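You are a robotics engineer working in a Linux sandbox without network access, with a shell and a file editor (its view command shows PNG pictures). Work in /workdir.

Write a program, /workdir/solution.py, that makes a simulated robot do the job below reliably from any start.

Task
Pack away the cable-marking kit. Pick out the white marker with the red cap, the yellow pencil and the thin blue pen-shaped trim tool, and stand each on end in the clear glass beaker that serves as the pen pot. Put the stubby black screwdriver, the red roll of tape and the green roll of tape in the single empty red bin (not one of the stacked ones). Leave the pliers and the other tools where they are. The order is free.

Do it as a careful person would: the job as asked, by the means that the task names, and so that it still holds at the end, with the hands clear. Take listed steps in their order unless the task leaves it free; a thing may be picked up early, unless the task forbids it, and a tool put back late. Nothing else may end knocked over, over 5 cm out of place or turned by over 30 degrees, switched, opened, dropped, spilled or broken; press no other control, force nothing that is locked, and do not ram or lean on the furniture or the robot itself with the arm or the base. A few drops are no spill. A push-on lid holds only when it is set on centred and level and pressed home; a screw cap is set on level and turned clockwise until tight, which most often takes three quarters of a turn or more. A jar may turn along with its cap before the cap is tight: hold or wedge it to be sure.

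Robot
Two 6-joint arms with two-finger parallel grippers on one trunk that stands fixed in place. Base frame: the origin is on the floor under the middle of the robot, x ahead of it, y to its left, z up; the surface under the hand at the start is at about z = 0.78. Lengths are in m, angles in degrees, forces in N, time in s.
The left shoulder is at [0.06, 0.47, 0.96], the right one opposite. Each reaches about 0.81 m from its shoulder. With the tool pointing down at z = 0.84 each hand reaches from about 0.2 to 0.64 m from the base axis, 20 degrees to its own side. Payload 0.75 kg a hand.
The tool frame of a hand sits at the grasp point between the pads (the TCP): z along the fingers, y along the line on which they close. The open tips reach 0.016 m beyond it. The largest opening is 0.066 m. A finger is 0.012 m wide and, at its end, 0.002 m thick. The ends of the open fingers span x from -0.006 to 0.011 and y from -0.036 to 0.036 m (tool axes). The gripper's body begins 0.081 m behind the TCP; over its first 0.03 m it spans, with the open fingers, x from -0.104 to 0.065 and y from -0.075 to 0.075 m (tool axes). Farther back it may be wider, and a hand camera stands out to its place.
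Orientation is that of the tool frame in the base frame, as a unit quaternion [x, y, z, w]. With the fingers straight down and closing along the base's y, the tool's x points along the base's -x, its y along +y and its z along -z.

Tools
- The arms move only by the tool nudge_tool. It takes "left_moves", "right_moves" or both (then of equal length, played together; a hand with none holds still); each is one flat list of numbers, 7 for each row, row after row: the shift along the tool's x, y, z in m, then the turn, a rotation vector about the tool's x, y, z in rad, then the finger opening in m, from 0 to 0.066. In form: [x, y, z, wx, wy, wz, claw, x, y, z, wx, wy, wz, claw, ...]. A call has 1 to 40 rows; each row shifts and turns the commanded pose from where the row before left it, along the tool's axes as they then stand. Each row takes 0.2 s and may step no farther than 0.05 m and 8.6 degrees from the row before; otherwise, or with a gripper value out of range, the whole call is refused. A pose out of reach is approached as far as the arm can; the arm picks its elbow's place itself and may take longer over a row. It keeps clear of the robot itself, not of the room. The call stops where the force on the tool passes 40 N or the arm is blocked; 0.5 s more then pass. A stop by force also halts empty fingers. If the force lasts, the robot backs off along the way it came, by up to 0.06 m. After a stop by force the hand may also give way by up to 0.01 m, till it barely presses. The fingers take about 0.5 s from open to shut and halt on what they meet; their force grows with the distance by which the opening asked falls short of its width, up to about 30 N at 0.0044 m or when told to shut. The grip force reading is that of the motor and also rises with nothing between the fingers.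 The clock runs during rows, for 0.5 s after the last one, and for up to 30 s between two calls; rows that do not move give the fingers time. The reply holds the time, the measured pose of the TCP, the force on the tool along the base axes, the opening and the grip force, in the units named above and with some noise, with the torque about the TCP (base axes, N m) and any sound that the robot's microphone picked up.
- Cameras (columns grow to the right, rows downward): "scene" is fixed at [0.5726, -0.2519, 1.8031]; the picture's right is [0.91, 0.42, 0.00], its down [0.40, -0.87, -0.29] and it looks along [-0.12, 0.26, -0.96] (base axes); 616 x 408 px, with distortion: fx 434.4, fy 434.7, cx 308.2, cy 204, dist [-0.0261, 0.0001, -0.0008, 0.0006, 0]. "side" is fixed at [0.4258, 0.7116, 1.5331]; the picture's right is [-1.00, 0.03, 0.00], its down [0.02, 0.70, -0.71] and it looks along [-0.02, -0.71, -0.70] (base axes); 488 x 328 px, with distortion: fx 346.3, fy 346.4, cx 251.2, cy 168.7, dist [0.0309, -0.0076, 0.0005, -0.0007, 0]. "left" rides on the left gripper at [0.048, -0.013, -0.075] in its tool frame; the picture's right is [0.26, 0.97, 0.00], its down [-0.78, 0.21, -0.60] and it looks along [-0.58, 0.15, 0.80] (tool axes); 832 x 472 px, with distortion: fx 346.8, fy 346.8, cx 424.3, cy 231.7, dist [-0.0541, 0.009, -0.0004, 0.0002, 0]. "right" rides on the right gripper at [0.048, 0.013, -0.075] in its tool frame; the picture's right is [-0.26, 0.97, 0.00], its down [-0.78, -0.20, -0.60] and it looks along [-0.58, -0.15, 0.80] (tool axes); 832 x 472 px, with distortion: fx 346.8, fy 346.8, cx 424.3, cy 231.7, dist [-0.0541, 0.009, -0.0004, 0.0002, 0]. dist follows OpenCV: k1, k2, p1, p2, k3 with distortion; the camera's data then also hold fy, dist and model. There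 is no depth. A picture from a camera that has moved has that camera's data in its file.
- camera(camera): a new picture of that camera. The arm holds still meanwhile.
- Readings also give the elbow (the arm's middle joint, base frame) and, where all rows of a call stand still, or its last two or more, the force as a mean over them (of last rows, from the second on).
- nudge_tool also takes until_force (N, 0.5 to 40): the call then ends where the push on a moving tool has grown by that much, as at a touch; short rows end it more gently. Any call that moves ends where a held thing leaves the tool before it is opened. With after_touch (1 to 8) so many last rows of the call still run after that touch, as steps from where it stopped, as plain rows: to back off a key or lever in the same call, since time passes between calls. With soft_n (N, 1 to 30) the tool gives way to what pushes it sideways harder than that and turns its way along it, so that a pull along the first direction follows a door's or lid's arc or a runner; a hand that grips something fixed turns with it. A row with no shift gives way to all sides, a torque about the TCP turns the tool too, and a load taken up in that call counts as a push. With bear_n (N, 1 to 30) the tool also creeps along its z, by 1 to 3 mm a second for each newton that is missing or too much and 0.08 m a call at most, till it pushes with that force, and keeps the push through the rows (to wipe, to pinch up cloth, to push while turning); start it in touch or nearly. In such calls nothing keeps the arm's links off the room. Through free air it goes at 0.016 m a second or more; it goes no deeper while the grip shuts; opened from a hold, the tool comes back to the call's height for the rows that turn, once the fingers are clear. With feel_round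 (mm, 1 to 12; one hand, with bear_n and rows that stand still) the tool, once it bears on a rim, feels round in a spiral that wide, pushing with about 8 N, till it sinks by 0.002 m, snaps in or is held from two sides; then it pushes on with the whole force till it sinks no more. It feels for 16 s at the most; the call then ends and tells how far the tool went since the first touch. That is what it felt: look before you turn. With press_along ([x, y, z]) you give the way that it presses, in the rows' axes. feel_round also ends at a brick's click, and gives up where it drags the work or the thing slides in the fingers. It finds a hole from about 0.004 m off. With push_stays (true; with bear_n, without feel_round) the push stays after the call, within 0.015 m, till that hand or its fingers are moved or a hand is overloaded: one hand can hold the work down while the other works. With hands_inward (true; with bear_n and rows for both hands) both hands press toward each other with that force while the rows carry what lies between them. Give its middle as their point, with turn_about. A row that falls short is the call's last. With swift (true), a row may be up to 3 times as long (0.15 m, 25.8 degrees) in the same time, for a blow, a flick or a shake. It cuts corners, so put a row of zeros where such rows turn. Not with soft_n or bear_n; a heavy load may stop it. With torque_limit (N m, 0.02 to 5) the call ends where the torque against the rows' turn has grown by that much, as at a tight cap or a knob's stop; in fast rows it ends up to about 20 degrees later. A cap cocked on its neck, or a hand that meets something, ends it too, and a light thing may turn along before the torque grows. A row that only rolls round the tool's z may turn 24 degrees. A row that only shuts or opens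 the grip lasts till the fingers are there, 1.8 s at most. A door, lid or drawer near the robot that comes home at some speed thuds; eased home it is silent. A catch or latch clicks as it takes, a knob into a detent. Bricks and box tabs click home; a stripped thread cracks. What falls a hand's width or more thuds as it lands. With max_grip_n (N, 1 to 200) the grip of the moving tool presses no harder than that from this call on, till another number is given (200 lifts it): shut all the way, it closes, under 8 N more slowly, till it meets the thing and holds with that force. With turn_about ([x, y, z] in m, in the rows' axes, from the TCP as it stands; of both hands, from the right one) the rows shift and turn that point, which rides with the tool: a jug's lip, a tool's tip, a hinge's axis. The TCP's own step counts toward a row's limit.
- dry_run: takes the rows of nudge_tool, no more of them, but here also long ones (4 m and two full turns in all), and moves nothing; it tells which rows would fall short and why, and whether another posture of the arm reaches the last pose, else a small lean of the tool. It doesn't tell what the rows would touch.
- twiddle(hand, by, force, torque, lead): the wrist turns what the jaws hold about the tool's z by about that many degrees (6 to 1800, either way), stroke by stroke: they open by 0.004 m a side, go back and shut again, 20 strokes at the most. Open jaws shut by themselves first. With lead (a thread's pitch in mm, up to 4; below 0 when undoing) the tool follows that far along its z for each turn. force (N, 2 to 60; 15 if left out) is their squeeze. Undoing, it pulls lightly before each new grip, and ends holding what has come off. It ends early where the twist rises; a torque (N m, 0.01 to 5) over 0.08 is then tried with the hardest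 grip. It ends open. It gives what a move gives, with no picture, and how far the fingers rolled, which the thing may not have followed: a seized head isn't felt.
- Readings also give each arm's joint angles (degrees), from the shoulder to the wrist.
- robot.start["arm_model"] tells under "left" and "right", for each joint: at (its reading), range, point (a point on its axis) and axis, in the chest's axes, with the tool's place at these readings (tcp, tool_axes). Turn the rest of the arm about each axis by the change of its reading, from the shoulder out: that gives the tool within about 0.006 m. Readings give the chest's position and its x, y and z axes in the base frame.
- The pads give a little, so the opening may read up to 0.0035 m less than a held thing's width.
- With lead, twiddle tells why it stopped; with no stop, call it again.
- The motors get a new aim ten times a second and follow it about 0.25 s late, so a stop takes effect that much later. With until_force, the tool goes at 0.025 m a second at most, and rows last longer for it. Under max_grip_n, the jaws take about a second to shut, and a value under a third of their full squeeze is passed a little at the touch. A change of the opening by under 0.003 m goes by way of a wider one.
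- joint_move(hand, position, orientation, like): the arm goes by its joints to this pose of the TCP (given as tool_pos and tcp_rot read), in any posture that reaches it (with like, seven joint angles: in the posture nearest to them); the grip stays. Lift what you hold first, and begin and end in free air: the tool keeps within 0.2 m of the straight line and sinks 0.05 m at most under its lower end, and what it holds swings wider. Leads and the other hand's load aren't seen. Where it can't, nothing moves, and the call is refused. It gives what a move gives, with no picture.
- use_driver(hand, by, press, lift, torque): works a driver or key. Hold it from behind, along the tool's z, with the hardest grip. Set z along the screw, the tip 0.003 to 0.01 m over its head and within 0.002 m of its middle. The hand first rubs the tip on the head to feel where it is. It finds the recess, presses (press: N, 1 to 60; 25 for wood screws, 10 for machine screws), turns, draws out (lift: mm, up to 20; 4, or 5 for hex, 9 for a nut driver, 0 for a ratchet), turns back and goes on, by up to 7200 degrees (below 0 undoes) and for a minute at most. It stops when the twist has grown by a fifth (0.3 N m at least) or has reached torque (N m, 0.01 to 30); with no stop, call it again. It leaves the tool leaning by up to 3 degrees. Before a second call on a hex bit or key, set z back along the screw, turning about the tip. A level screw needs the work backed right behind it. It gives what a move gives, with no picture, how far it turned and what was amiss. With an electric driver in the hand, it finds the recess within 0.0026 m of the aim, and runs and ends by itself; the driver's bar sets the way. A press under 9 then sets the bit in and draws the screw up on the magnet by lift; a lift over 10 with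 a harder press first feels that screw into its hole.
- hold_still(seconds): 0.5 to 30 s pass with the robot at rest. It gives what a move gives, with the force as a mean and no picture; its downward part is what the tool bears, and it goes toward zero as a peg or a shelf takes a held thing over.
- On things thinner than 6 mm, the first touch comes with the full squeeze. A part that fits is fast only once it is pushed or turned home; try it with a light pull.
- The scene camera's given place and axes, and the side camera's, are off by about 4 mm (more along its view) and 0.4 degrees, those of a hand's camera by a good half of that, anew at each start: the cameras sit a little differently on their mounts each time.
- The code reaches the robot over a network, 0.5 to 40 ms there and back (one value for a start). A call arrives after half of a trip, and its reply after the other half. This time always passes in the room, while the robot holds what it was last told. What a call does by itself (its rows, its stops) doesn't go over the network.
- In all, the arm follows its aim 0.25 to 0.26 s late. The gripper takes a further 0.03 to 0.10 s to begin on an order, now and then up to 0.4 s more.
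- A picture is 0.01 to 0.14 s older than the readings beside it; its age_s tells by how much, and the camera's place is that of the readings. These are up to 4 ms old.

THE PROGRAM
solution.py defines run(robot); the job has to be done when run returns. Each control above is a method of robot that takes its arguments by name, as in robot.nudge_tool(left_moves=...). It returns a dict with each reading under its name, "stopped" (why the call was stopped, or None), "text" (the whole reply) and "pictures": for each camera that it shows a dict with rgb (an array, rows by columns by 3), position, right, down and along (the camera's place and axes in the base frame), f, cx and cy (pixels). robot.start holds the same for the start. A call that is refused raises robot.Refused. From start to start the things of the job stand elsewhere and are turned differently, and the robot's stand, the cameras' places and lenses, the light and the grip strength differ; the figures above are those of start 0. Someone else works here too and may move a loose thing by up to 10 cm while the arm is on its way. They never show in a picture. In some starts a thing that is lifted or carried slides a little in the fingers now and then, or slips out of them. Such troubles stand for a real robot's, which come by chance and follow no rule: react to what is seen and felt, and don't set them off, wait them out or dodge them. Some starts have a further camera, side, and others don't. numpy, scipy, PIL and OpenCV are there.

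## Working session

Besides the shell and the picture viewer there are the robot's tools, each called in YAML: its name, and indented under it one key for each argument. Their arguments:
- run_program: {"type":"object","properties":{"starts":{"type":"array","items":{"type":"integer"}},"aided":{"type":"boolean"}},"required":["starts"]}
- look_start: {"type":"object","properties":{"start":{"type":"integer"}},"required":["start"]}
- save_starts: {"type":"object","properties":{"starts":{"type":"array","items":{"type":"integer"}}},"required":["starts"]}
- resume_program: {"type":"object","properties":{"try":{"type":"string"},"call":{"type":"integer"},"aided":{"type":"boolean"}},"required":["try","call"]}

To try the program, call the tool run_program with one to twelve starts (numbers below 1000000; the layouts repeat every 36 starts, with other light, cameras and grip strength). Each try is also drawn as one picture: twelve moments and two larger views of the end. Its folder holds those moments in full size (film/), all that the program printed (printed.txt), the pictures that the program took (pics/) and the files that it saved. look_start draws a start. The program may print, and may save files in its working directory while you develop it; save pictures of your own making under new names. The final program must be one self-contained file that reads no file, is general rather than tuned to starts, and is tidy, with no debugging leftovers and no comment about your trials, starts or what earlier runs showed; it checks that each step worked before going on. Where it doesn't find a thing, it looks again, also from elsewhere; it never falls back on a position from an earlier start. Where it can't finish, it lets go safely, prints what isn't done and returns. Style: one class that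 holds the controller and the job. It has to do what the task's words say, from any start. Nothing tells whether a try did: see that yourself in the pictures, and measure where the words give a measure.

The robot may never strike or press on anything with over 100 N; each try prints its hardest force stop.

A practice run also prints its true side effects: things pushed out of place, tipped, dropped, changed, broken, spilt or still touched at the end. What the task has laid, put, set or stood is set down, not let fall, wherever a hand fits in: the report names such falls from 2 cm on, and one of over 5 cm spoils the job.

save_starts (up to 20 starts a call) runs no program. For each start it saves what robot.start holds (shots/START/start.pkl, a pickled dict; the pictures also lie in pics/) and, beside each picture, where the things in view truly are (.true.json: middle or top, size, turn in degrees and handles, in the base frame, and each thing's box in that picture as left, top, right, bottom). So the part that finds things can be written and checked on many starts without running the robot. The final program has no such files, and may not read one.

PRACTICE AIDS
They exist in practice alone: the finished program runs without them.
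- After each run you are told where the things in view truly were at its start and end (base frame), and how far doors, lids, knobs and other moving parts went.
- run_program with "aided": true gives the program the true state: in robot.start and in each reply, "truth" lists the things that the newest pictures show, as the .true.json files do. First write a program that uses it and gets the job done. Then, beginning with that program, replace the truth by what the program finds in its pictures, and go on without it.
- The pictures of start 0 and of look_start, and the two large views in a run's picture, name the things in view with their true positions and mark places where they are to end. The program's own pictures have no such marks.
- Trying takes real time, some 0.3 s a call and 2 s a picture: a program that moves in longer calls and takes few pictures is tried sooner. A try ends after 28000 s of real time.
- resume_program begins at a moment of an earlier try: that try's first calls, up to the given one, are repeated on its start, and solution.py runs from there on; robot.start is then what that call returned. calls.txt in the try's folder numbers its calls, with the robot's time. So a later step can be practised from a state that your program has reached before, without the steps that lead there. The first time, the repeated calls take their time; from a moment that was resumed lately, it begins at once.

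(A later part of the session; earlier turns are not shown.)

run_program:
  starts: [1046,1137,182,183,184,185,186,187,188,189,190,191]

```text
start 1046: the program ran to its end; ended at 308 s after 163 calls; force stops 0; side effects: none; picture: runs/033_start1046/film.png
truly, at the start (base frame, m): marker pen middle [0.433, 0.288, 0.789], turned 59.0 degrees; lab beaker middle [0.564, 0.047, 0.827], turned -4.0 degrees; pencil middle [0.421, 0.11, 0.783], turned 165.0 degrees; trim tool middle [0.382, 0.014, 0.783], turned 88.0 degrees; stubby screwdriver middle [0.451, -0.363, 0.796], turned -176.0 degrees; stacking parts bin middle [0.401, -0.1, 0.82], turned 80.0 degrees; insulating tape middle [0.523, -0.285, 0.789], turned -19.0 degrees; insulating tape middle [0.554, 0.143, 0.789], turned 55.0 degrees
truly, at the end (base frame, m): marker pen middle [0.572, 0.032, 0.85], turned 162.0 degrees; lab beaker middle [0.564, 0.047, 0.827], turned -4.0 degrees; pencil middle [0.582, 0.049, 0.84], turned -131.0 degrees; trim tool middle [0.575, 0.043, 0.839], turned -125.0 degrees; stubby screwdriver middle [0.424, -0.104, 0.819], turned 172.0 degrees; stacking parts bin middle [0.401, -0.1, 0.82], turned 80.0 degrees; insulating tape middle [0.452, -0.109, 0.792], turned 69.0 degrees; insulating tape middle [0.365, -0.101, 0.792], turned -40.0 degrees; black test probe middle [0.48, -0.694, 0.79], turned -87.0 degrees
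truly, parts that move: spray button slides from 0 (shut) to 6 (open) mm: -0 at the start, -0 to -0 on the way, -0 at the end

start 1137: the program ran to its end; ended at 403 s after 204 calls; force stops 0; side effects: none; picture: runs/033_start1137/film.png
truly, at the start (base frame, m): marker pen middle [0.536, 0.231, 0.789], turned -60.0 degrees; lab beaker middle [0.593, -0.06, 0.827], turned 112.0 degrees; pencil middle [0.378, 0.098, 0.783], turned -30.0 degrees; trim tool middle [0.464, -0.01, 0.783], turned -128.0 degrees; stubby screwdriver middle [0.369, -0.392, 0.796], turned 80.0 degrees; stacking parts bin middle [0.448, -0.165, 0.82], turned -1.0 degrees; insulating tape middle [0.567, -0.339, 0.789], turned -96.0 degrees; insulating tape middle [0.617, 0.12, 0.789], turned 4.0 degrees
truly, at the end (base frame, m): marker pen middle [0.591, -0.045, 0.851], turned -50.0 degrees; lab beaker middle [0.593, -0.06, 0.827], turned 112.0 degrees; pencil middle [0.616, -0.061, 0.844], turned 63.0 degrees; trim tool middle [0.595, -0.075, 0.844], turned 21.0 degrees; stubby screwdriver middle [0.448, -0.187, 0.819], turned 91.0 degrees; stacking parts bin middle [0.448, -0.165, 0.82], turned -1.0 degrees; insulating tape middle [0.449, -0.143, 0.792], turned -96.0 degrees; insulating tape middle [0.447, -0.215, 0.792], turned -44.0 degrees

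start 182: the program ran to its end; ended at 329 s after 166 calls; force stops 0; side effects: none; picture: runs/033_start182/film.png
truly, at the start (base frame, m): marker pen middle [0.433, 0.288, 0.789], turned 59.0 degrees; lab beaker middle [0.564, 0.047, 0.827], turned -4.0 degrees; pencil middle [0.421, 0.11, 0.783], turned 165.0 degrees; trim tool middle [0.382, 0.014, 0.783], turned 88.0 degrees; stubby screwdriver middle [0.451, -0.363, 0.796], turned -176.0 degrees; stacking parts bin middle [0.401, -0.1, 0.82], turned 80.0 degrees; insulating tape middle [0.523, -0.285, 0.789], turned -19.0 degrees; insulating tape middle [0.554, 0.143, 0.789], turned 55.0 degrees
truly, at the end (base frame, m): marker pen middle [0.574, 0.045, 0.85], turned 165.0 degrees; lab beaker middle [0.564, 0.047, 0.827], turned -4.0 degrees; pencil middle [0.569, 0.033, 0.838], turned -131.0 degrees; trim tool middle [0.577, 0.056, 0.838], turned -180.0 degrees; stubby screwdriver middle [0.421, -0.108, 0.819], turned 174.0 degrees; stacking parts bin middle [0.401, -0.1, 0.82], turned 80.0 degrees; insulating tape middle [0.448, -0.112, 0.792], turned 65.0 degrees; insulating tape middle [0.364, -0.1, 0.792], turned -74.0 degrees; black test probe middle [0.48, -0.694, 0.79], turned -87.0 degrees
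truly, parts that move: spray button slides from 0 (shut) to 6 (open) mm: -0 at the start, -0 to -0 on the way, -0 at the end

start 183: the program ran to its end; ended at 360 s after 187 calls; force stops 0; side effects: none; picture: runs/033_start183/film.png
truly, at the start (base frame, m): marker pen middle [0.419, 0.324, 0.789], turned -142.0 degrees; lab beaker middle [0.541, 0.112, 0.827], turned -75.0 degrees; pencil middle [0.323, 0.177, 0.783], turned -65.0 degrees; trim tool middle [0.381, 0.094, 0.783], turned 93.0 degrees; stubby screwdriver middle [0.325, -0.217, 0.796], turned -80.0 degrees; stacking parts bin middle [0.467, -0.05, 0.82], turned -122.0 degrees; insulating tape middle [0.54, -0.318, 0.789], turned -117.0 degrees; insulating tape middle [0.564, 0.223, 0.789], turned 132.0 degrees
truly, at the end (base frame, m): marker pen middle [0.533, 0.097, 0.851], turned -31.0 degrees; lab beaker middle [0.541, 0.112, 0.827], turned -75.0 degrees; pencil middle [0.559, 0.107, 0.841], turned 13.0 degrees; trim tool middle [0.551, 0.106, 0.839], turned -92.0 degrees; stubby screwdriver middle [0.478, -0.038, 0.819], turned 137.0 degrees; stacking parts bin middle [0.467, -0.05, 0.82], turned -122.0 degrees; insulating tape middle [0.496, -0.061, 0.792], turned -71.0 degrees; insulating tape middle [0.434, -0.032, 0.792], turned 15.0 degrees; black test probe middle [0.48, -0.644, 0.79], turned -87.0 degrees; red test probe middle [0.48, -0.672, 0.79], turned -87.0 degrees
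truly, parts that move: spray button slides from 0 (shut) to 6 (open) mm: -0 at the start, -0 to -0 on the way, -0 at the end

start 184: the program ran to its end; ended at 320 s after 172 calls; force stops 0; side effects: none; picture: runs/033_start184/film.png
truly, at the start (base frame, m): marker pen middle [0.447, 0.239, 0.789], turned 164.0 degrees; lab beaker middle [0.597, 0.02, 0.827], turned 106.0 degrees; pencil middle [0.561, 0.219, 0.783], turned 2.0 degrees; trim tool middle [0.468, 0.067, 0.783], turned -45.0 degrees; stubby screwdriver middle [0.423, -0.333, 0.796], turned -15.0 degrees; stacking parts bin middle [0.401, -0.151, 0.82], turned -5.0 degrees; insulating tape middle [0.566, -0.312, 0.789], turned -153.0 degrees; insulating tape middle [0.653, 0.188, 0.789], turned 61.0 degrees
truly, at the end (base frame, m): marker pen middle [0.587, 0.034, 0.851], turned -37.0 degrees; lab beaker middle [0.597, 0.02, 0.827], turned 106.0 degrees; pencil middle [0.601, 0.018, 0.837], turned -90.0 degrees; trim tool middle [0.606, 0.029, 0.84], turned -71.0 degrees; stubby screwdriver middle [0.397, -0.172, 0.819], turned 68.0 degrees; stacking parts bin middle [0.401, -0.151, 0.82], turned -5.0 degrees; insulating tape middle [0.388, -0.2, 0.792], turned -164.0 degrees; insulating tape middle [0.41, -0.118, 0.792], turned 141.0 degrees
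truly, parts that move: spray button slides from 0 (shut) to 6 (open) mm: -0 at the start, -0 to -0 on the way, -0 at the end

start 185: the program ran to its end; ended at 326 s after 172 calls; force stops 0; side effects: none; picture: runs/033_start185/film.png
truly, at the start (base frame, m): marker pen middle [0.432, 0.215, 0.789], turned 127.0 degrees; lab beaker middle [0.403, 0.083, 0.827], turned 131.0 degrees; pencil middle [0.285, 0.174, 0.783], turned 95.0 degrees; trim tool middle [0.294, -0.097, 0.783], turned 16.0 degrees; stubby screwdriver middle [0.346, -0.337, 0.796], turned 73.0 degrees; stacking parts bin middle [0.445, -0.125, 0.82], turned -163.0 degrees; insulating tape middle [0.456, -0.424, 0.789], turned 0.0 degrees; insulating tape middle [0.557, 0.15, 0.789], turned 54.0 degrees; nine volt battery middle [0.61, -0.22, 0.804], turned -102.0 degrees
truly, at the end (base frame, m): marker pen middle [0.414, 0.079, 0.848], turned 37.0 degrees; lab beaker middle [0.403, 0.083, 0.827], turned 131.0 degrees; pencil middle [0.415, 0.09, 0.84], turned -30.0 degrees; trim tool middle [0.398, 0.092, 0.837], turned 40.0 degrees; stubby screwdriver middle [0.448, -0.121, 0.819], turned 105.0 degrees; stacking parts bin middle [0.445, -0.125, 0.82], turned -163.0 degrees; insulating tape middle [0.456, -0.147, 0.792], turned 24.0 degrees; insulating tape middle [0.432, -0.077, 0.792], turned 44.0 degrees; blackened fuse middle [0.57, -0.45, 0.783], turned 10.0 degrees; black test probe middle [0.43, -0.744, 0.79], turned -87.0 degrees

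start 186: the program ran to its end; ended at 350 s after 185 calls; force stops 0; side effects: none; picture: runs/033_start186/film.png
truly, at the start (base frame, m): marker pen middle [0.414, 0.228, 0.789], turned 13.0 degrees; lab beaker middle [0.562, -0.004, 0.827], turned 77.0 degrees; pencil middle [0.353, 0.108, 0.783], turned 135.0 degrees; trim tool middle [0.473, 0.05, 0.783], turned 6.0 degrees; stubby screwdriver middle [0.366, -0.278, 0.796], turned -146.0 degrees; stacking parts bin middle [0.453, -0.128, 0.82], turned 98.0 degrees; insulating tape middle [0.541, -0.309, 0.789], turned 157.0 degrees; insulating tape middle [0.576, 0.154, 0.789], turned -161.0 degrees; nine volt battery middle [0.66, -0.22, 0.804], turned -102.0 degrees; power resistor middle [0.64, -0.35, 0.785], turned -75.0 degrees
truly, at the end (base frame, m): marker pen middle [0.56, -0.014, 0.849], turned 137.0 degrees; lab beaker middle [0.562, -0.004, 0.827], turned 77.0 degrees; pencil middle [0.57, -0.002, 0.837], turned -146.0 degrees; trim tool middle [0.578, 0.0, 0.841], turned -113.0 degrees; stubby screwdriver middle [0.476, -0.129, 0.819], turned -170.0 degrees; stacking parts bin middle [0.453, -0.128, 0.82], turned 98.0 degrees; insulating tape middle [0.43, -0.137, 0.792], turned -112.0 degrees; insulating tape middle [0.502, -0.126, 0.792], turned -157.0 degrees

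start 187: the program ran to its end; ended at 339 s after 174 calls; force stops 0; side effects: none; picture: runs/033_start187/film.png
truly, at the start (base frame, m): marker pen middle [0.407, 0.216, 0.789], turned 8.0 degrees; lab beaker middle [0.565, 0.014, 0.827], turned -92.0 degrees; pencil middle [0.35, 0.11, 0.783], turned -139.0 degrees; trim tool middle [0.434, 0.117, 0.783], turned 22.0 degrees; stubby screwdriver middle [0.444, -0.277, 0.796], turned 87.0 degrees; stacking parts bin middle [0.399, -0.101, 0.82], turned -92.0 degrees; insulating tape middle [0.525, -0.299, 0.789], turned -113.0 degrees; insulating tape middle [0.572, 0.179, 0.789], turned 104.0 degrees; nine volt battery middle [0.66, -0.17, 0.804], turned -102.0 degrees; power resistor middle [0.64, -0.3, 0.785], turned -75.0 degrees
truly, at the end (base frame, m): marker pen middle [0.567, -0.005, 0.851], turned 147.0 degrees; lab beaker middle [0.565, 0.014, 0.827], turned -92.0 degrees; pencil middle [0.58, 0.011, 0.84], turned -136.0 degrees; trim tool middle [0.572, 0.008, 0.838], turned -140.0 degrees; stubby screwdriver middle [0.378, -0.098, 0.819], turned -2.0 degrees; stacking parts bin middle [0.399, -0.101, 0.82], turned -92.0 degrees; insulating tape middle [0.424, -0.101, 0.792], turned -34.0 degrees; insulating tape middle [0.353, -0.098, 0.792], turned -66.0 degrees; black test probe middle [0.48, -0.694, 0.79], turned -87.0 degrees
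truly, parts that move: spray button slides from 0 (shut) to 6 (open) mm: -0 at the start, -0 to -0 on the way, -0 at the end

start 188: the program ran to its end; ended at 382 s after 193 calls; force stops 0; side effects: none; picture: runs/033_start188/film.png
truly, at the start (base frame, m): marker pen middle [0.587, 0.233, 0.789], turned 91.0 degrees; lab beaker middle [0.496, 0.14, 0.827], turned 80.0 degrees; pencil middle [0.426, 0.327, 0.783], turned -161.0 degrees; trim tool middle [0.472, 0.001, 0.783], turned -137.0 degrees; stubby screwdriver middle [0.441, -0.193, 0.796], turned -62.0 degrees; stacking parts bin middle [0.59, -0.043, 0.82], turned 3.0 degrees; insulating tape middle [0.592, -0.28, 0.789], turned 123.0 degrees; insulating tape middle [0.72, 0.253, 0.789], turned 179.0 degrees
truly, at the end (base frame, m): marker pen middle [0.504, 0.127, 0.85], turned 4.0 degrees; lab beaker middle [0.496, 0.14, 0.827], turned 80.0 degrees; pencil middle [0.5, 0.144, 0.837], turned -119.0 degrees; trim tool middle [0.505, 0.153, 0.841], turned -24.0 degrees; stubby screwdriver middle [0.622, -0.023, 0.816], turned 79.0 degrees; stacking parts bin middle [0.59, -0.042, 0.82], turned 3.0 degrees; insulating tape middle [0.597, -0.083, 0.811], turned 104.0 degrees; insulating tape middle [0.593, -0.082, 0.792], turned 128.0 degrees; black test probe middle [0.53, -0.644, 0.79], turned -87.0 degrees
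truly, parts that move: spray button slides from 0 (shut) to 6 (open) mm: -0 at the start, -0 to -0 on the way, -0 at the end

start 189: the program ran to its end; ended at 300 s after 167 calls; force stops 0; side effects: none; picture: runs/033_start189/film.png
truly, at the start (base frame, m): marker pen middle [0.413, 0.313, 0.789], turned -84.0 degrees; lab beaker middle [0.439, 0.096, 0.827], turned 67.0 degrees; pencil middle [0.356, 0.192, 0.783], turned 114.0 degrees; trim tool middle [0.323, 0.085, 0.783], turned 123.0 degrees; stubby screwdriver middle [0.386, -0.276, 0.796], turned 65.0 degrees; stacking parts bin middle [0.44, -0.05, 0.82], turned 83.0 degrees; insulating tape middle [0.514, -0.233, 0.789], turned 88.0 degrees; insulating tape middle [0.685, 0.236, 0.789], turned -3.0 degrees; nine volt battery middle [0.61, -0.12, 0.804], turned -102.0 degrees; pliers middle [0.673, 0.128, 0.788], turned 18.0 degrees
truly, at the end (base frame, m): marker pen middle [0.447, 0.093, 0.85], turned 140.0 degrees; lab beaker middle [0.439, 0.096, 0.827], turned 67.0 degrees; pencil middle [0.457, 0.096, 0.841], turned 166.0 degrees; trim tool middle [0.454, 0.084, 0.842], turned -136.0 degrees; stubby screwdriver middle [0.437, -0.044, 0.819], turned -10.0 degrees; stacking parts bin middle [0.44, -0.05, 0.82], turned 83.0 degrees; insulating tape middle [0.49, -0.05, 0.792], turned 94.0 degrees; insulating tape middle [0.411, -0.048, 0.792], turned -8.0 degrees; black test probe middle [0.43, -0.644, 0.79], turned -87.0 degrees; red test probe middle [0.43, -0.672, 0.79], turned -87.0 degrees; glass fuse middle [0.58, -0.45, 0.783], turned -20.0 degrees
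truly, parts that move: spray button slides from 0 (shut) to 6 (open) mm: -0 at the start, -0 to -0 on the way, -0 at the end

start 190: the program ran to its end; ended at 340 s after 175 calls; force stops 0; side effects: none; picture: runs/033_start190/film.png
truly, at the start (base frame, m): marker pen middle [0.47, 0.322, 0.789], turned -40.0 degrees; lab beaker middle [0.548, -0.027, 0.827], turned -71.0 degrees; pencil middle [0.32, 0.203, 0.783], turned 125.0 degrees; trim tool middle [0.346, 0.117, 0.783], turned -96.0 degrees; stubby screwdriver middle [0.335, -0.359, 0.796], turned -38.0 degrees; stacking parts bin middle [0.384, -0.084, 0.82], turned -7.0 degrees; insulating tape middle [0.563, -0.322, 0.789], turned 164.0 degrees; insulating tape middle [0.708, 0.194, 0.789], turned 31.0 degrees
truly, at the end (base frame, m): marker pen middle [0.545, -0.044, 0.851], turned -12.0 degrees; lab beaker middle [0.548, -0.027, 0.827], turned -71.0 degrees; pencil middle [0.559, -0.03, 0.837], turned -142.0 degrees; trim tool middle [0.538, -0.028, 0.839], turned 38.0 degrees; stubby screwdriver middle [0.383, -0.106, 0.819], turned 83.0 degrees; stacking parts bin middle [0.384, -0.084, 0.82], turned -7.0 degrees; insulating tape middle [0.388, -0.06, 0.792], turned 168.0 degrees; insulating tape middle [0.379, -0.132, 0.792], turned 172.0 degrees; black test probe middle [0.48, -0.694, 0.79], turned -87.0 degrees
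truly, parts that move: spray button slides from 0 (shut) to 6 (open) mm: -0 at the start, -0 to -0 on the way, -0 at the end

start 191: the program ran to its end; ended at 336 s after 171 calls; force stops 0; side effects: none; picture: runs/033_start191/film.png
truly, at the start (base frame, m): marker pen middle [0.52, 0.296, 0.789], turned 75.0 degrees; lab beaker middle [0.614, 0.048, 0.827], turned 165.0 degrees; pencil middle [0.414, 0.287, 0.783], turned 98.0 degrees; trim tool middle [0.501, 0.072, 0.783], turned -128.0 degrees; stubby screwdriver middle [0.495, -0.244, 0.796], turned -171.0 degrees; stacking parts bin middle [0.399, -0.052, 0.82], turned 91.0 degrees; insulating tape middle [0.565, -0.373, 0.789], turned -1.0 degrees; insulating tape middle [0.663, 0.196, 0.789], turned 64.0 degrees
truly, at the end (base frame, m): marker pen middle [0.619, 0.034, 0.85], turned -20.0 degrees; lab beaker middle [0.614, 0.048, 0.827], turned 165.0 degrees; pencil middle [0.622, 0.046, 0.838], turned -118.0 degrees; trim tool middle [0.632, 0.046, 0.843], turned 66.0 degrees; stubby screwdriver middle [0.394, -0.053, 0.819], turned 2.0 degrees; stacking parts bin middle [0.399, -0.052, 0.82], turned 91.0 degrees; insulating tape middle [0.449, -0.048, 0.792], turned 90.0 degrees; insulating tape middle [0.367, -0.055, 0.792], turned 60.0 degrees
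truly, parts that move: spray button slides from 0 (shut) to 6 (open) mm: -0 at the start, -0 to -0 on the way, -0 at the end
```

```bash
cd /workdir && cat dev/build.sh && dev/build.sh final && wc -l solution.py && awk 'length>120' solution.py | wc -l && python -m pyflakes solution.py; grep -n -i "open(\|truth\|debug\|imwrite\|pickle\|start [0-9]" solution.py; tail -30 solution.py
```

```text
#!/bin/bash
cd /workdir
python3 - "$1" <<'PY'
import glob,sys
s="\n".join(open(f).read().rstrip("\n")+"\n" for f in sorted(glob.glob('src/*.py')))
if sys.argv[1]=='dev': s+=open('dev/trailer.py').read()
open('solution.py','w').write(s)
compile(s,'solution.py','exec');print(len(s.split('\n')),'lines')
PY
1758 lines
1757 solution.py
0
                    if self.arms[side].load:
                        self.lay_aside(side)
                self.park()
                return
            except Trouble:
                self.back_off()

    def work(self):
        for _ in range(30):
            try:
                if self.clutter is None:
                    self.survey()
                if not self.step(self.plan):
                    break
            except Trouble as trouble:
                print("trying again:", trouble)
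                if self.plan:
                    self.plan.thing.misses += 1
                if self.plan and self.plan.grasp:
                    option = self.plan.grasp.option
                    self.plan.thing.failed.append((self.plan.side, option.grip, option.yaw))
                self.back_off()
        self.stand_down()
        for name, home in HOMES.items():
            if self.things[name].place != home:
                print(f"not done: the {name} is not in the {home}")


def run(robot):
    KitPacker(robot).work()
python3.13: No module named pyflakes
```

run_program:
  starts: [192,193,194,195,196,197,198,199,200,201,202,203]

```text
start 192: the program ran to its end; ended at 337 s after 175 calls; force stops 0; side effects: none; picture: runs/034_start192/film.png
truly, at the start (base frame, m): marker pen middle [0.424, 0.182, 0.789], turned 7.0 degrees; lab beaker middle [0.549, 0.12, 0.827], turned 4.0 degrees; pencil middle [0.403, 0.082, 0.783], turned -77.0 degrees; trim tool middle [0.43, -0.006, 0.783], turned 87.0 degrees; stubby screwdriver middle [0.337, -0.353, 0.796], turned 156.0 degrees; stacking parts bin middle [0.496, -0.149, 0.82], turned 114.0 degrees; insulating tape middle [0.462, -0.378, 0.789], turned -44.0 degrees; insulating tape middle [0.646, 0.149, 0.789], turned -90.0 degrees
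truly, at the end (base frame, m): marker pen middle [0.542, 0.109, 0.849], turned 99.0 degrees; lab beaker middle [0.549, 0.12, 0.827], turned 4.0 degrees; pencil middle [0.557, 0.119, 0.837], turned 56.0 degrees; trim tool middle [0.558, 0.13, 0.84], turned -76.0 degrees; stubby screwdriver middle [0.491, -0.152, 0.838], turned 23.0 degrees; stacking parts bin middle [0.496, -0.149, 0.82], turned 114.0 degrees; insulating tape middle [0.47, -0.161, 0.811], turned 60.0 degrees; insulating tape middle [0.471, -0.161, 0.792], turned -82.0 degrees

start 193: the program ran to its end; ended at 327 s after 171 calls; force stops 0; side effects: none; picture: runs/034_start193/film.png
truly, at the start (base frame, m): marker pen middle [0.442, 0.11, 0.789], turned -71.0 degrees; lab beaker middle [0.548, 0.078, 0.827], turned 28.0 degrees; pencil middle [0.335, 0.085, 0.783], turned 120.0 degrees; trim tool middle [0.512, -0.029, 0.783], turned -56.0 degrees; stubby screwdriver middle [0.443, -0.354, 0.796], turned -48.0 degrees; stacking parts bin middle [0.384, -0.191, 0.82], turned 3.0 degrees; insulating tape middle [0.503, -0.148, 0.789], turned -147.0 degrees; insulating tape middle [0.664, 0.199, 0.789], turned -81.0 degrees; nine volt battery middle [0.66, -0.17, 0.804], turned -102.0 degrees; power resistor middle [0.64, -0.3, 0.785], turned -75.0 degrees
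truly, at the end (base frame, m): marker pen middle [0.56, 0.07, 0.848], turned -176.0 degrees; lab beaker middle [0.548, 0.078, 0.827], turned 28.0 degrees; pencil middle [0.556, 0.086, 0.837], turned -134.0 degrees; trim tool middle [0.563, 0.093, 0.843], turned 100.0 degrees; stubby screwdriver middle [0.384, -0.21, 0.819], turned 94.0 degrees; stacking parts bin middle [0.384, -0.191, 0.82], turned 3.0 degrees; insulating tape middle [0.377, -0.155, 0.792], turned -140.0 degrees; insulating tape middle [0.387, -0.24, 0.792], turned -101.0 degrees; black test probe middle [0.48, -0.694, 0.79], turned -87.0 degrees
truly, parts that move: spray button slides from 0 (shut) to 6 (open) mm: -0 at the start, -0 to -0 on the way, -0 at the end

start 194: the program ran to its end; ended at 355 s after 182 calls; force stops 0; side effects: none; picture: runs/034_start194/film.png
truly, at the start (base frame, m): marker pen middle [0.394, 0.285, 0.789], turned -17.0 degrees; lab beaker middle [0.418, 0.09, 0.827], turned 177.0 degrees; pencil middle [0.321, 0.157, 0.783], turned 164.0 degrees; trim tool middle [0.27, 0.015, 0.783], turned -49.0 degrees; stubby screwdriver middle [0.478, -0.334, 0.796], turned 144.0 degrees; stacking parts bin middle [0.501, -0.08, 0.82], turned 2.0 degrees; insulating tape middle [0.42, -0.234, 0.789], turned -175.0 degrees; insulating tape middle [0.697, 0.2, 0.789], turned 36.0 degrees
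truly, at the end (base frame, m): marker pen middle [0.416, 0.073, 0.851], turned -41.0 degrees; lab beaker middle [0.418, 0.09, 0.827], turned 177.0 degrees; pencil middle [0.434, 0.087, 0.841], turned 45.0 degrees; trim tool middle [0.43, 0.078, 0.843], turned 43.0 degrees; stubby screwdriver middle [0.513, -0.095, 0.818], turned 79.0 degrees; stacking parts bin middle [0.501, -0.08, 0.82], turned 2.0 degrees; insulating tape middle [0.505, -0.042, 0.792], turned -177.0 degrees; insulating tape middle [0.507, -0.129, 0.792], turned 0.0 degrees; black test probe middle [0.43, -0.694, 0.79], turned -87.0 degrees; red test probe middle [0.43, -0.721, 0.79], turned -87.0 degrees; blackened fuse middle [0.57, -0.4, 0.783], turned 10.0 degrees
truly, parts that move: spray button slides from 0 (shut) to 6 (open) mm: -0 at the start, -0 to -0 on the way, -0 at the end
trying again: the green tape is not where it was

start 195: the program ran to its end; ended at 300 s after 158 calls; force stops 0; side effects: none; picture: runs/034_start195/film.png
truly, at the start (base frame, m): marker pen middle [0.394, 0.283, 0.789], turned -140.0 degrees; lab beaker middle [0.473, 0.063, 0.827], turned 167.0 degrees; pencil middle [0.291, 0.137, 0.783], turned -74.0 degrees; trim tool middle [0.329, -0.001, 0.783], turned -115.0 degrees; stubby screwdriver middle [0.291, -0.309, 0.796], turned 117.0 degrees; stacking parts bin middle [0.397, -0.098, 0.82], turned -91.0 degrees; insulating tape middle [0.474, -0.262, 0.789], turned -134.0 degrees; insulating tape middle [0.609, 0.178, 0.789], turned -100.0 degrees
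truly, at the end (base frame, m): marker pen middle [0.458, 0.053, 0.85], turned 90.0 degrees; lab beaker middle [0.473, 0.063, 0.827], turned 167.0 degrees; pencil middle [0.479, 0.048, 0.84], turned -28.0 degrees; trim tool middle [0.47, 0.053, 0.839], turned -27.0 degrees; stubby screwdriver middle [0.398, -0.097, 0.819], turned -179.0 degrees; stacking parts bin middle [0.397, -0.098, 0.82], turned -91.0 degrees; insulating tape middle [0.426, -0.096, 0.792], turned -60.0 degrees; insulating tape middle [0.353, -0.101, 0.792], turned 150.0 degrees; black test probe middle [0.43, -0.694, 0.79], turned -87.0 degrees; red test probe middle [0.43, -0.721, 0.79], turned -87.0 degrees; blackened fuse middle [0.57, -0.4, 0.783], turned 10.0 degrees; glass fuse middle [0.58, -0.5, 0.783], turned -20.0 degrees

start 196: the program ran to its end; ended at 309 s after 154 calls; force stops 0; side effects: none; picture: runs/034_start196/film.png
truly, at the start (base frame, m): marker pen middle [0.535, 0.312, 0.789], turned 123.0 degrees; lab beaker middle [0.463, 0.086, 0.827], turned -148.0 degrees; pencil middle [0.413, 0.261, 0.783], turned 175.0 degrees; trim tool middle [0.334, 0.078, 0.783], turned 20.0 degrees; stubby screwdriver middle [0.37, -0.328, 0.796], turned 89.0 degrees; stacking parts bin middle [0.367, -0.133, 0.82], turned -137.0 degrees; insulating tape middle [0.532, -0.345, 0.789], turned 27.0 degrees; insulating tape middle [0.614, 0.18, 0.789], turned -166.0 degrees; nine volt battery middle [0.66, -0.17, 0.804], turned -102.0 degrees; power resistor middle [0.64, -0.3, 0.785], turned -75.0 degrees
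truly, at the end (base frame, m): marker pen middle [0.461, 0.067, 0.851], turned 142.0 degrees; lab beaker middle [0.463, 0.086, 0.827], turned -148.0 degrees; pencil middle [0.472, 0.086, 0.839], turned -109.0 degrees; trim tool middle [0.472, 0.074, 0.841], turned -135.0 degrees; stubby screwdriver middle [0.368, -0.128, 0.838], turned -43.0 degrees; stacking parts bin middle [0.367, -0.133, 0.82], turned -137.0 degrees; insulating tape middle [0.35, -0.11, 0.811], turned 73.0 degrees; insulating tape middle [0.35, -0.111, 0.792], turned 43.0 degrees; black test probe middle [0.48, -0.694, 0.79], turned -87.0 degrees
truly, parts that move: spray button slides from 0 (shut) to 6 (open) mm: -0 at the start, -0 to -0 on the way, -0 at the end

start 197: the program ran to its end; ended at 290 s after 157 calls; force stops 0; side effects: none; picture: runs/034_start197/film.png
truly, at the start (base frame, m): marker pen middle [0.533, 0.244, 0.789], turned 97.0 degrees; lab beaker middle [0.504, 0.076, 0.827], turned 123.0 degrees; pencil middle [0.406, 0.264, 0.783], turned -121.0 degrees; trim tool middle [0.371, 0.166, 0.783], turned -84.0 degrees; stubby screwdriver middle [0.401, -0.297, 0.796], turned -42.0 degrees; stacking parts bin middle [0.432, -0.071, 0.82], turned -93.0 degrees; insulating tape middle [0.518, -0.309, 0.789], turned 137.0 degrees; insulating tape middle [0.606, 0.239, 0.789], turned -24.0 degrees
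truly, at the end (base frame, m): marker pen middle [0.502, 0.061, 0.85], turned 144.0 degrees; lab beaker middle [0.504, 0.076, 0.827], turned 123.0 degrees; pencil middle [0.512, 0.078, 0.837], turned -128.0 degrees; trim tool middle [0.51, 0.067, 0.839], turned -157.0 degrees; stubby screwdriver middle [0.418, -0.073, 0.818], turned -6.0 degrees; stacking parts bin middle [0.432, -0.071, 0.82], turned -93.0 degrees; insulating tape middle [0.463, -0.072, 0.792], turned -168.0 degrees; insulating tape middle [0.392, -0.072, 0.792], turned -137.0 degrees; black test probe middle [0.48, -0.644, 0.79], turned -87.0 degrees; red test probe middle [0.48, -0.672, 0.79], turned -87.0 degrees

start 198: the program ran to its end; ended at 334 s after 172 calls; force stops 0; side effects: none; picture: runs/034_start198/film.png
truly, at the start (base frame, m): marker pen middle [0.533, 0.322, 0.789], turned -101.0 degrees; lab beaker middle [0.551, 0.069, 0.827], turned -100.0 degrees; pencil middle [0.435, 0.085, 0.783], turned -10.0 degrees; trim tool middle [0.336, 0.102, 0.783], turned 68.0 degrees; stubby screwdriver middle [0.427, -0.366, 0.796], turned -53.0 degrees; stacking parts bin middle [0.401, -0.191, 0.82], turned 21.0 degrees; insulating tape middle [0.552, -0.297, 0.789], turned -131.0 degrees; insulating tape middle [0.66, 0.202, 0.789], turned 115.0 degrees; nine volt battery middle [0.66, -0.17, 0.804], turned -102.0 degrees; power resistor middle [0.64, -0.3, 0.785], turned -75.0 degrees
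truly, at the end (base frame, m): marker pen middle [0.546, 0.069, 0.852], turned 145.0 degrees; lab beaker middle [0.551, 0.069, 0.827], turned -100.0 degrees; pencil middle [0.552, 0.055, 0.838], turned -85.0 degrees; trim tool middle [0.555, 0.072, 0.836], turned -69.0 degrees; stubby screwdriver middle [0.408, -0.212, 0.819], turned 115.0 degrees; stacking parts bin middle [0.401, -0.191, 0.82], turned 21.0 degrees; insulating tape middle [0.393, -0.172, 0.792], turned -103.0 degrees; insulating tape middle [0.42, -0.238, 0.792], turned 86.0 degrees; black test probe middle [0.48, -0.694, 0.79], turned -87.0 degrees
truly, parts that move: spray button slides from 0 (shut) to 6 (open) mm: -0 at the start, -0 to -0 on the way, -0 at the end

start 199: the program ran to its end; ended at 343 s after 180 calls; force stops 0; side effects: none; picture: runs/034_start199/film.png
truly, at the start (base frame, m): marker pen middle [0.492, 0.29, 0.789], turned -106.0 degrees; lab beaker middle [0.466, 0.048, 0.827], turned -150.0 degrees; pencil middle [0.342, 0.148, 0.783], turned 11.0 degrees; trim tool middle [0.352, 0.011, 0.783], turned 22.0 degrees; stubby screwdriver middle [0.344, -0.389, 0.796], turned 106.0 degrees; stacking parts bin middle [0.335, -0.167, 0.82], turned 147.0 degrees; insulating tape middle [0.481, -0.376, 0.789], turned 18.0 degrees; insulating tape middle [0.684, 0.141, 0.789], turned -40.0 degrees; nine volt battery middle [0.61, -0.22, 0.804], turned -102.0 degrees; power resistor middle [0.59, -0.35, 0.785], turned -75.0 degrees
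truly, at the end (base frame, m): marker pen middle [0.477, 0.059, 0.851], turned 72.0 degrees; lab beaker middle [0.466, 0.048, 0.827], turned -150.0 degrees; pencil middle [0.463, 0.03, 0.839], turned -95.0 degrees; trim tool middle [0.456, 0.042, 0.838], turned 97.0 degrees; stubby screwdriver middle [0.338, -0.166, 0.819], turned 53.0 degrees; stacking parts bin middle [0.335, -0.167, 0.82], turned 147.0 degrees; insulating tape middle [0.322, -0.188, 0.792], turned -12.0 degrees; insulating tape middle [0.359, -0.126, 0.792], turned -70.0 degrees; blackened fuse middle [0.57, -0.45, 0.783], turned 10.0 degrees; black test probe middle [0.43, -0.744, 0.79], turned -87.0 degrees
truly, parts that move: spray button slides from 0 (shut) to 6 (open) mm: -0 at the start, -0 to -0 on the way, -0 at the end
trying again: the green tape is not where it was

start 200: the program ran to its end; ended at 347 s after 174 calls; force stops 0; side effects: none; picture: runs/034_start200/film.png
truly, at the start (base frame, m): marker pen middle [0.334, 0.334, 0.789], turned -165.0 degrees; lab beaker middle [0.462, 0.174, 0.827], turned 65.0 degrees; pencil middle [0.306, 0.213, 0.783], turned -107.0 degrees; trim tool middle [0.284, 0.164, 0.783], turned 90.0 degrees; stubby screwdriver middle [0.282, -0.219, 0.796], turned -39.0 degrees; stacking parts bin middle [0.358, -0.022, 0.82], turned -157.0 degrees; insulating tape middle [0.45, -0.276, 0.789], turned -5.0 degrees; insulating tape middle [0.566, 0.238, 0.789], turned 63.0 degrees; nine volt battery middle [0.61, -0.12, 0.804], turned -102.0 degrees
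truly, at the end (base frame, m): marker pen middle [0.48, 0.182, 0.85], turned 143.0 degrees; lab beaker middle [0.462, 0.174, 0.827], turned 65.0 degrees; pencil middle [0.47, 0.163, 0.84], turned 52.0 degrees; trim tool middle [0.476, 0.169, 0.841], turned -142.0 degrees; stubby screwdriver middle [0.356, -0.006, 0.815], turned 116.0 degrees; stacking parts bin middle [0.358, -0.022, 0.82], turned -157.0 degrees; insulating tape middle [0.369, -0.046, 0.792], turned 21.0 degrees; insulating tape middle [0.34, 0.026, 0.792], turned -58.0 degrees; black test probe middle [0.43, -0.644, 0.79], turned -87.0 degrees; red test probe middle [0.43, -0.672, 0.79], turned -87.0 degrees; glass fuse middle [0.58, -0.45, 0.783], turned -20.0 degrees

start 201: the program ran to its end; ended at 333 s after 166 calls; force stops 0; side effects: none; picture: runs/034_start201/film.png
truly, at the start (base frame, m): marker pen middle [0.536, 0.231, 0.789], turned -60.0 degrees; lab beaker middle [0.593, -0.06, 0.827], turned 112.0 degrees; pencil middle [0.378, 0.098, 0.783], turned -30.0 degrees; trim tool middle [0.464, -0.01, 0.783], turned -128.0 degrees; stubby screwdriver middle [0.369, -0.392, 0.796], turned 80.0 degrees; stacking parts bin middle [0.448, -0.165, 0.82], turned -1.0 degrees; insulating tape middle [0.567, -0.339, 0.789], turned -96.0 degrees; insulating tape middle [0.617, 0.12, 0.789], turned 4.0 degrees
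truly, at the end (base frame, m): marker pen middle [0.581, -0.066, 0.851], turned -35.0 degrees; lab beaker middle [0.593, -0.06, 0.827], turned 112.0 degrees; pencil middle [0.609, -0.052, 0.842], turned 70.0 degrees; trim tool middle [0.61, -0.072, 0.844], turned 59.0 degrees; stubby screwdriver middle [0.449, -0.189, 0.819], turned 88.0 degrees; stacking parts bin middle [0.448, -0.165, 0.82], turned -1.0 degrees; insulating tape middle [0.45, -0.216, 0.792], turned -92.0 degrees; insulating tape middle [0.45, -0.132, 0.792], turned 62.0 degrees
trying again: the trim tool is not where it was

start 202: the program ran to its end; ended at 354 s after 182 calls; force stops 0; side effects: none; picture: runs/034_start202/film.png
truly, at the start (base frame, m): marker pen middle [0.49, 0.298, 0.789], turned -165.0 degrees; lab beaker middle [0.469, 0.095, 0.827], turned -3.0 degrees; pencil middle [0.316, 0.178, 0.783], turned 12.0 degrees; trim tool middle [0.346, 0.061, 0.783], turned 106.0 degrees; stubby screwdriver middle [0.382, -0.379, 0.796], turned -24.0 degrees; stacking parts bin middle [0.417, -0.093, 0.82], turned -112.0 degrees; insulating tape middle [0.544, -0.312, 0.789], turned 143.0 degrees; insulating tape middle [0.621, 0.206, 0.789], turned -94.0 degrees
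truly, at the end (base frame, m): marker pen middle [0.482, 0.104, 0.849], turned 161.0 degrees; lab beaker middle [0.469, 0.095, 0.827], turned -3.0 degrees; pencil middle [0.477, 0.088, 0.837], turned -134.0 degrees; trim tool middle [0.464, 0.089, 0.836], turned -163.0 degrees; stubby screwdriver middle [0.415, -0.097, 0.838], turned -20.0 degrees; stacking parts bin middle [0.417, -0.093, 0.82], turned -112.0 degrees; insulating tape middle [0.39, -0.087, 0.811], turned -164.0 degrees; insulating tape middle [0.385, -0.086, 0.792], turned 136.0 degrees; black test probe middle [0.48, -0.694, 0.79], turned -87.0 degrees
truly, parts that move: spray button slides from 0 (shut) to 6 (open) mm: -0 at the start, -0 to -0 on the way, -0 at the end
trying again: the trim tool is not where it was
trying again: the arm fell short

start 203: the program ran to its end; ended at 322 s after 170 calls; force stops 0; side effects: none; picture: runs/034_start203/film.png
truly, at the start (base frame, m): marker pen middle [0.534, 0.273, 0.789], turned -92.0 degrees; lab beaker middle [0.399, 0.144, 0.827], turned -138.0 degrees; pencil middle [0.44, 0.319, 0.783], turned -150.0 degrees; trim tool middle [0.546, 0.11, 0.783], turned -9.0 degrees; stubby screwdriver middle [0.404, -0.197, 0.796], turned 100.0 degrees; stacking parts bin middle [0.533, -0.058, 0.82], turned 179.0 degrees; insulating tape middle [0.564, -0.25, 0.789], turned 115.0 degrees; insulating tape middle [0.619, 0.232, 0.789], turned -172.0 degrees
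truly, at the end (base frame, m): marker pen middle [0.382, 0.141, 0.851], turned 43.0 degrees; lab beaker middle [0.399, 0.144, 0.827], turned -138.0 degrees; pencil middle [0.403, 0.131, 0.84], turned -102.0 degrees; trim tool middle [0.414, 0.15, 0.84], turned -64.0 degrees; stubby screwdriver middle [0.532, -0.029, 0.799], turned 21.0 degrees; stacking parts bin middle [0.533, -0.057, 0.82], turned 180.0 degrees; insulating tape middle [0.532, -0.087, 0.811], turned 105.0 degrees; insulating tape middle [0.535, -0.087, 0.792], turned 176.0 degrees; black test probe middle [0.48, -0.644, 0.79], turned -87.0 degrees; red test probe middle [0.48, -0.672, 0.79], turned -87.0 degrees
truly, parts that move: spray button slides from 0 (shut) to 6 (open) mm: -0 at the start, -0 to -0 on the way, -0 at the end
```

View /workdir/runs/034_start202/film.png

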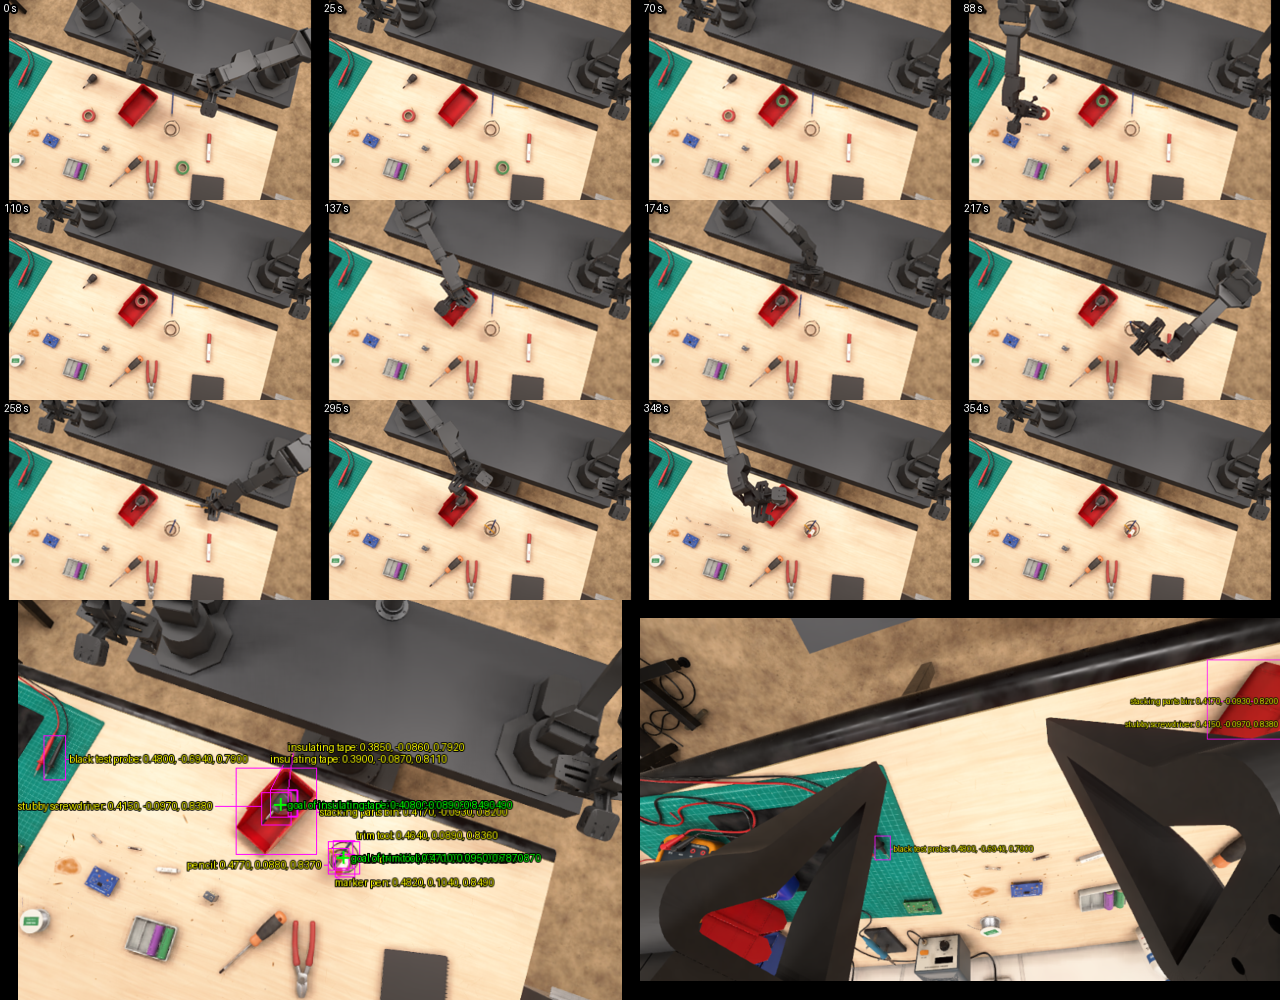

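View /workdir/runs/034_start203/film.png

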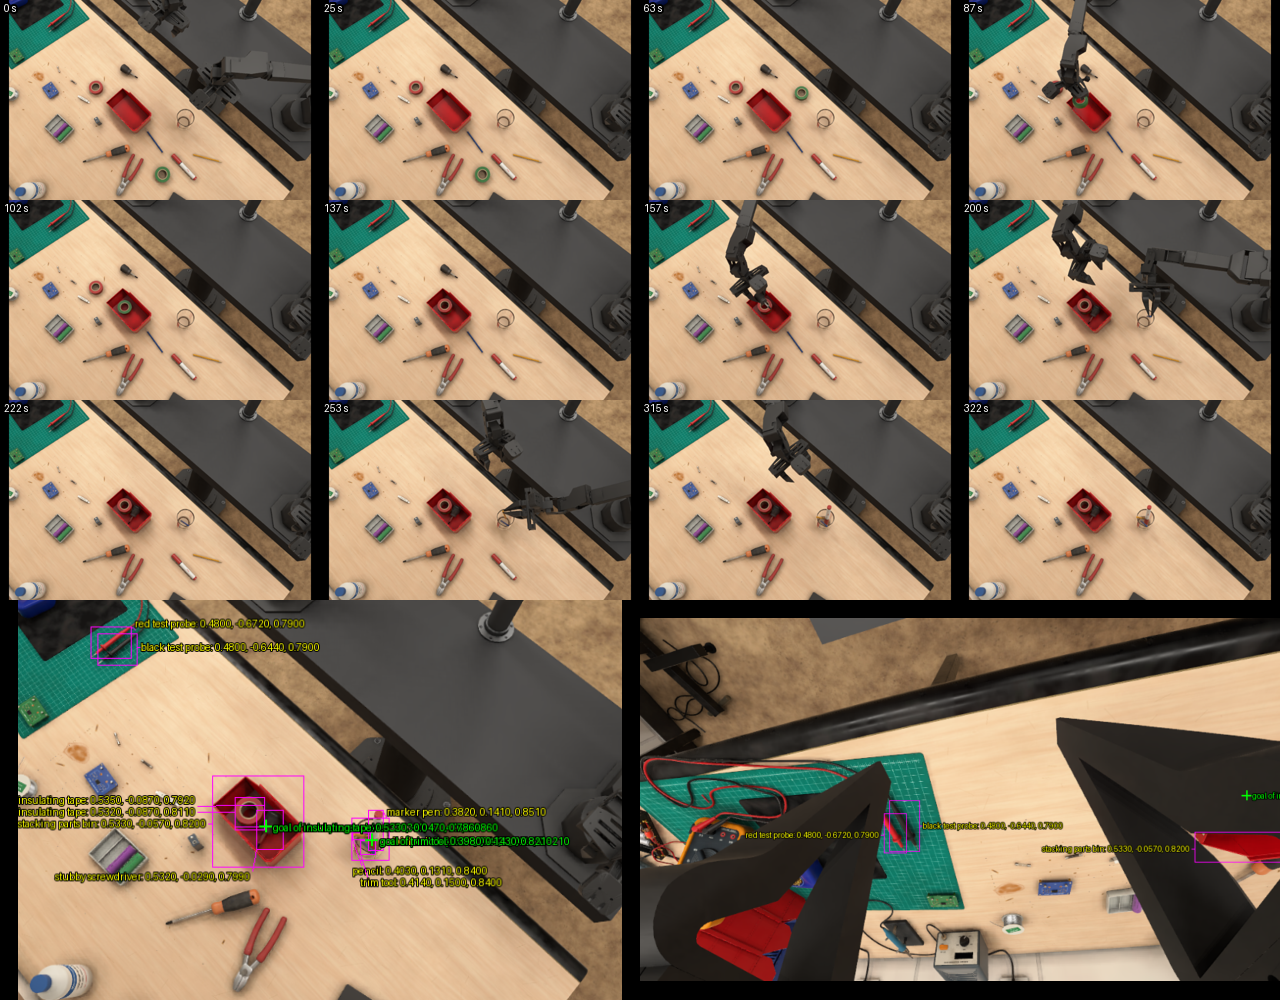

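```bash
cd /workdir && ls runs/034_start202 runs/034_start202/film && for d in runs/034_*; do echo $d; cat $d/printed.txt; grep -i -c "thud" $d/calls.txt; done
```

```text
runs/034_start202:
calls.txt
film
film.png
pics
printed.txt
solution.py

runs/034_start202/film:
00_0s.png
01_25s.png
02_70s.png
03_88s.png
04_110s.png
05_137s.png
06_174s.png
07_217s.png
08_258s.png
09_295s.png
10_348s.png
11_354s.png
runs/034_start192
0
runs/034_start193
0
runs/034_start194
trying again: the green tape is not where it was
0
runs/034_start195
0
runs/034_start196
0
runs/034_start197
0
runs/034_start198
0
runs/034_start199
trying again: the green tape is not where it was
0
runs/034_start200
0
runs/034_start201
trying again: the trim tool is not where it was
0
runs/034_start202
trying again: the trim tool is not where it was
trying again: the arm fell short
0
runs/034_start203
0
```

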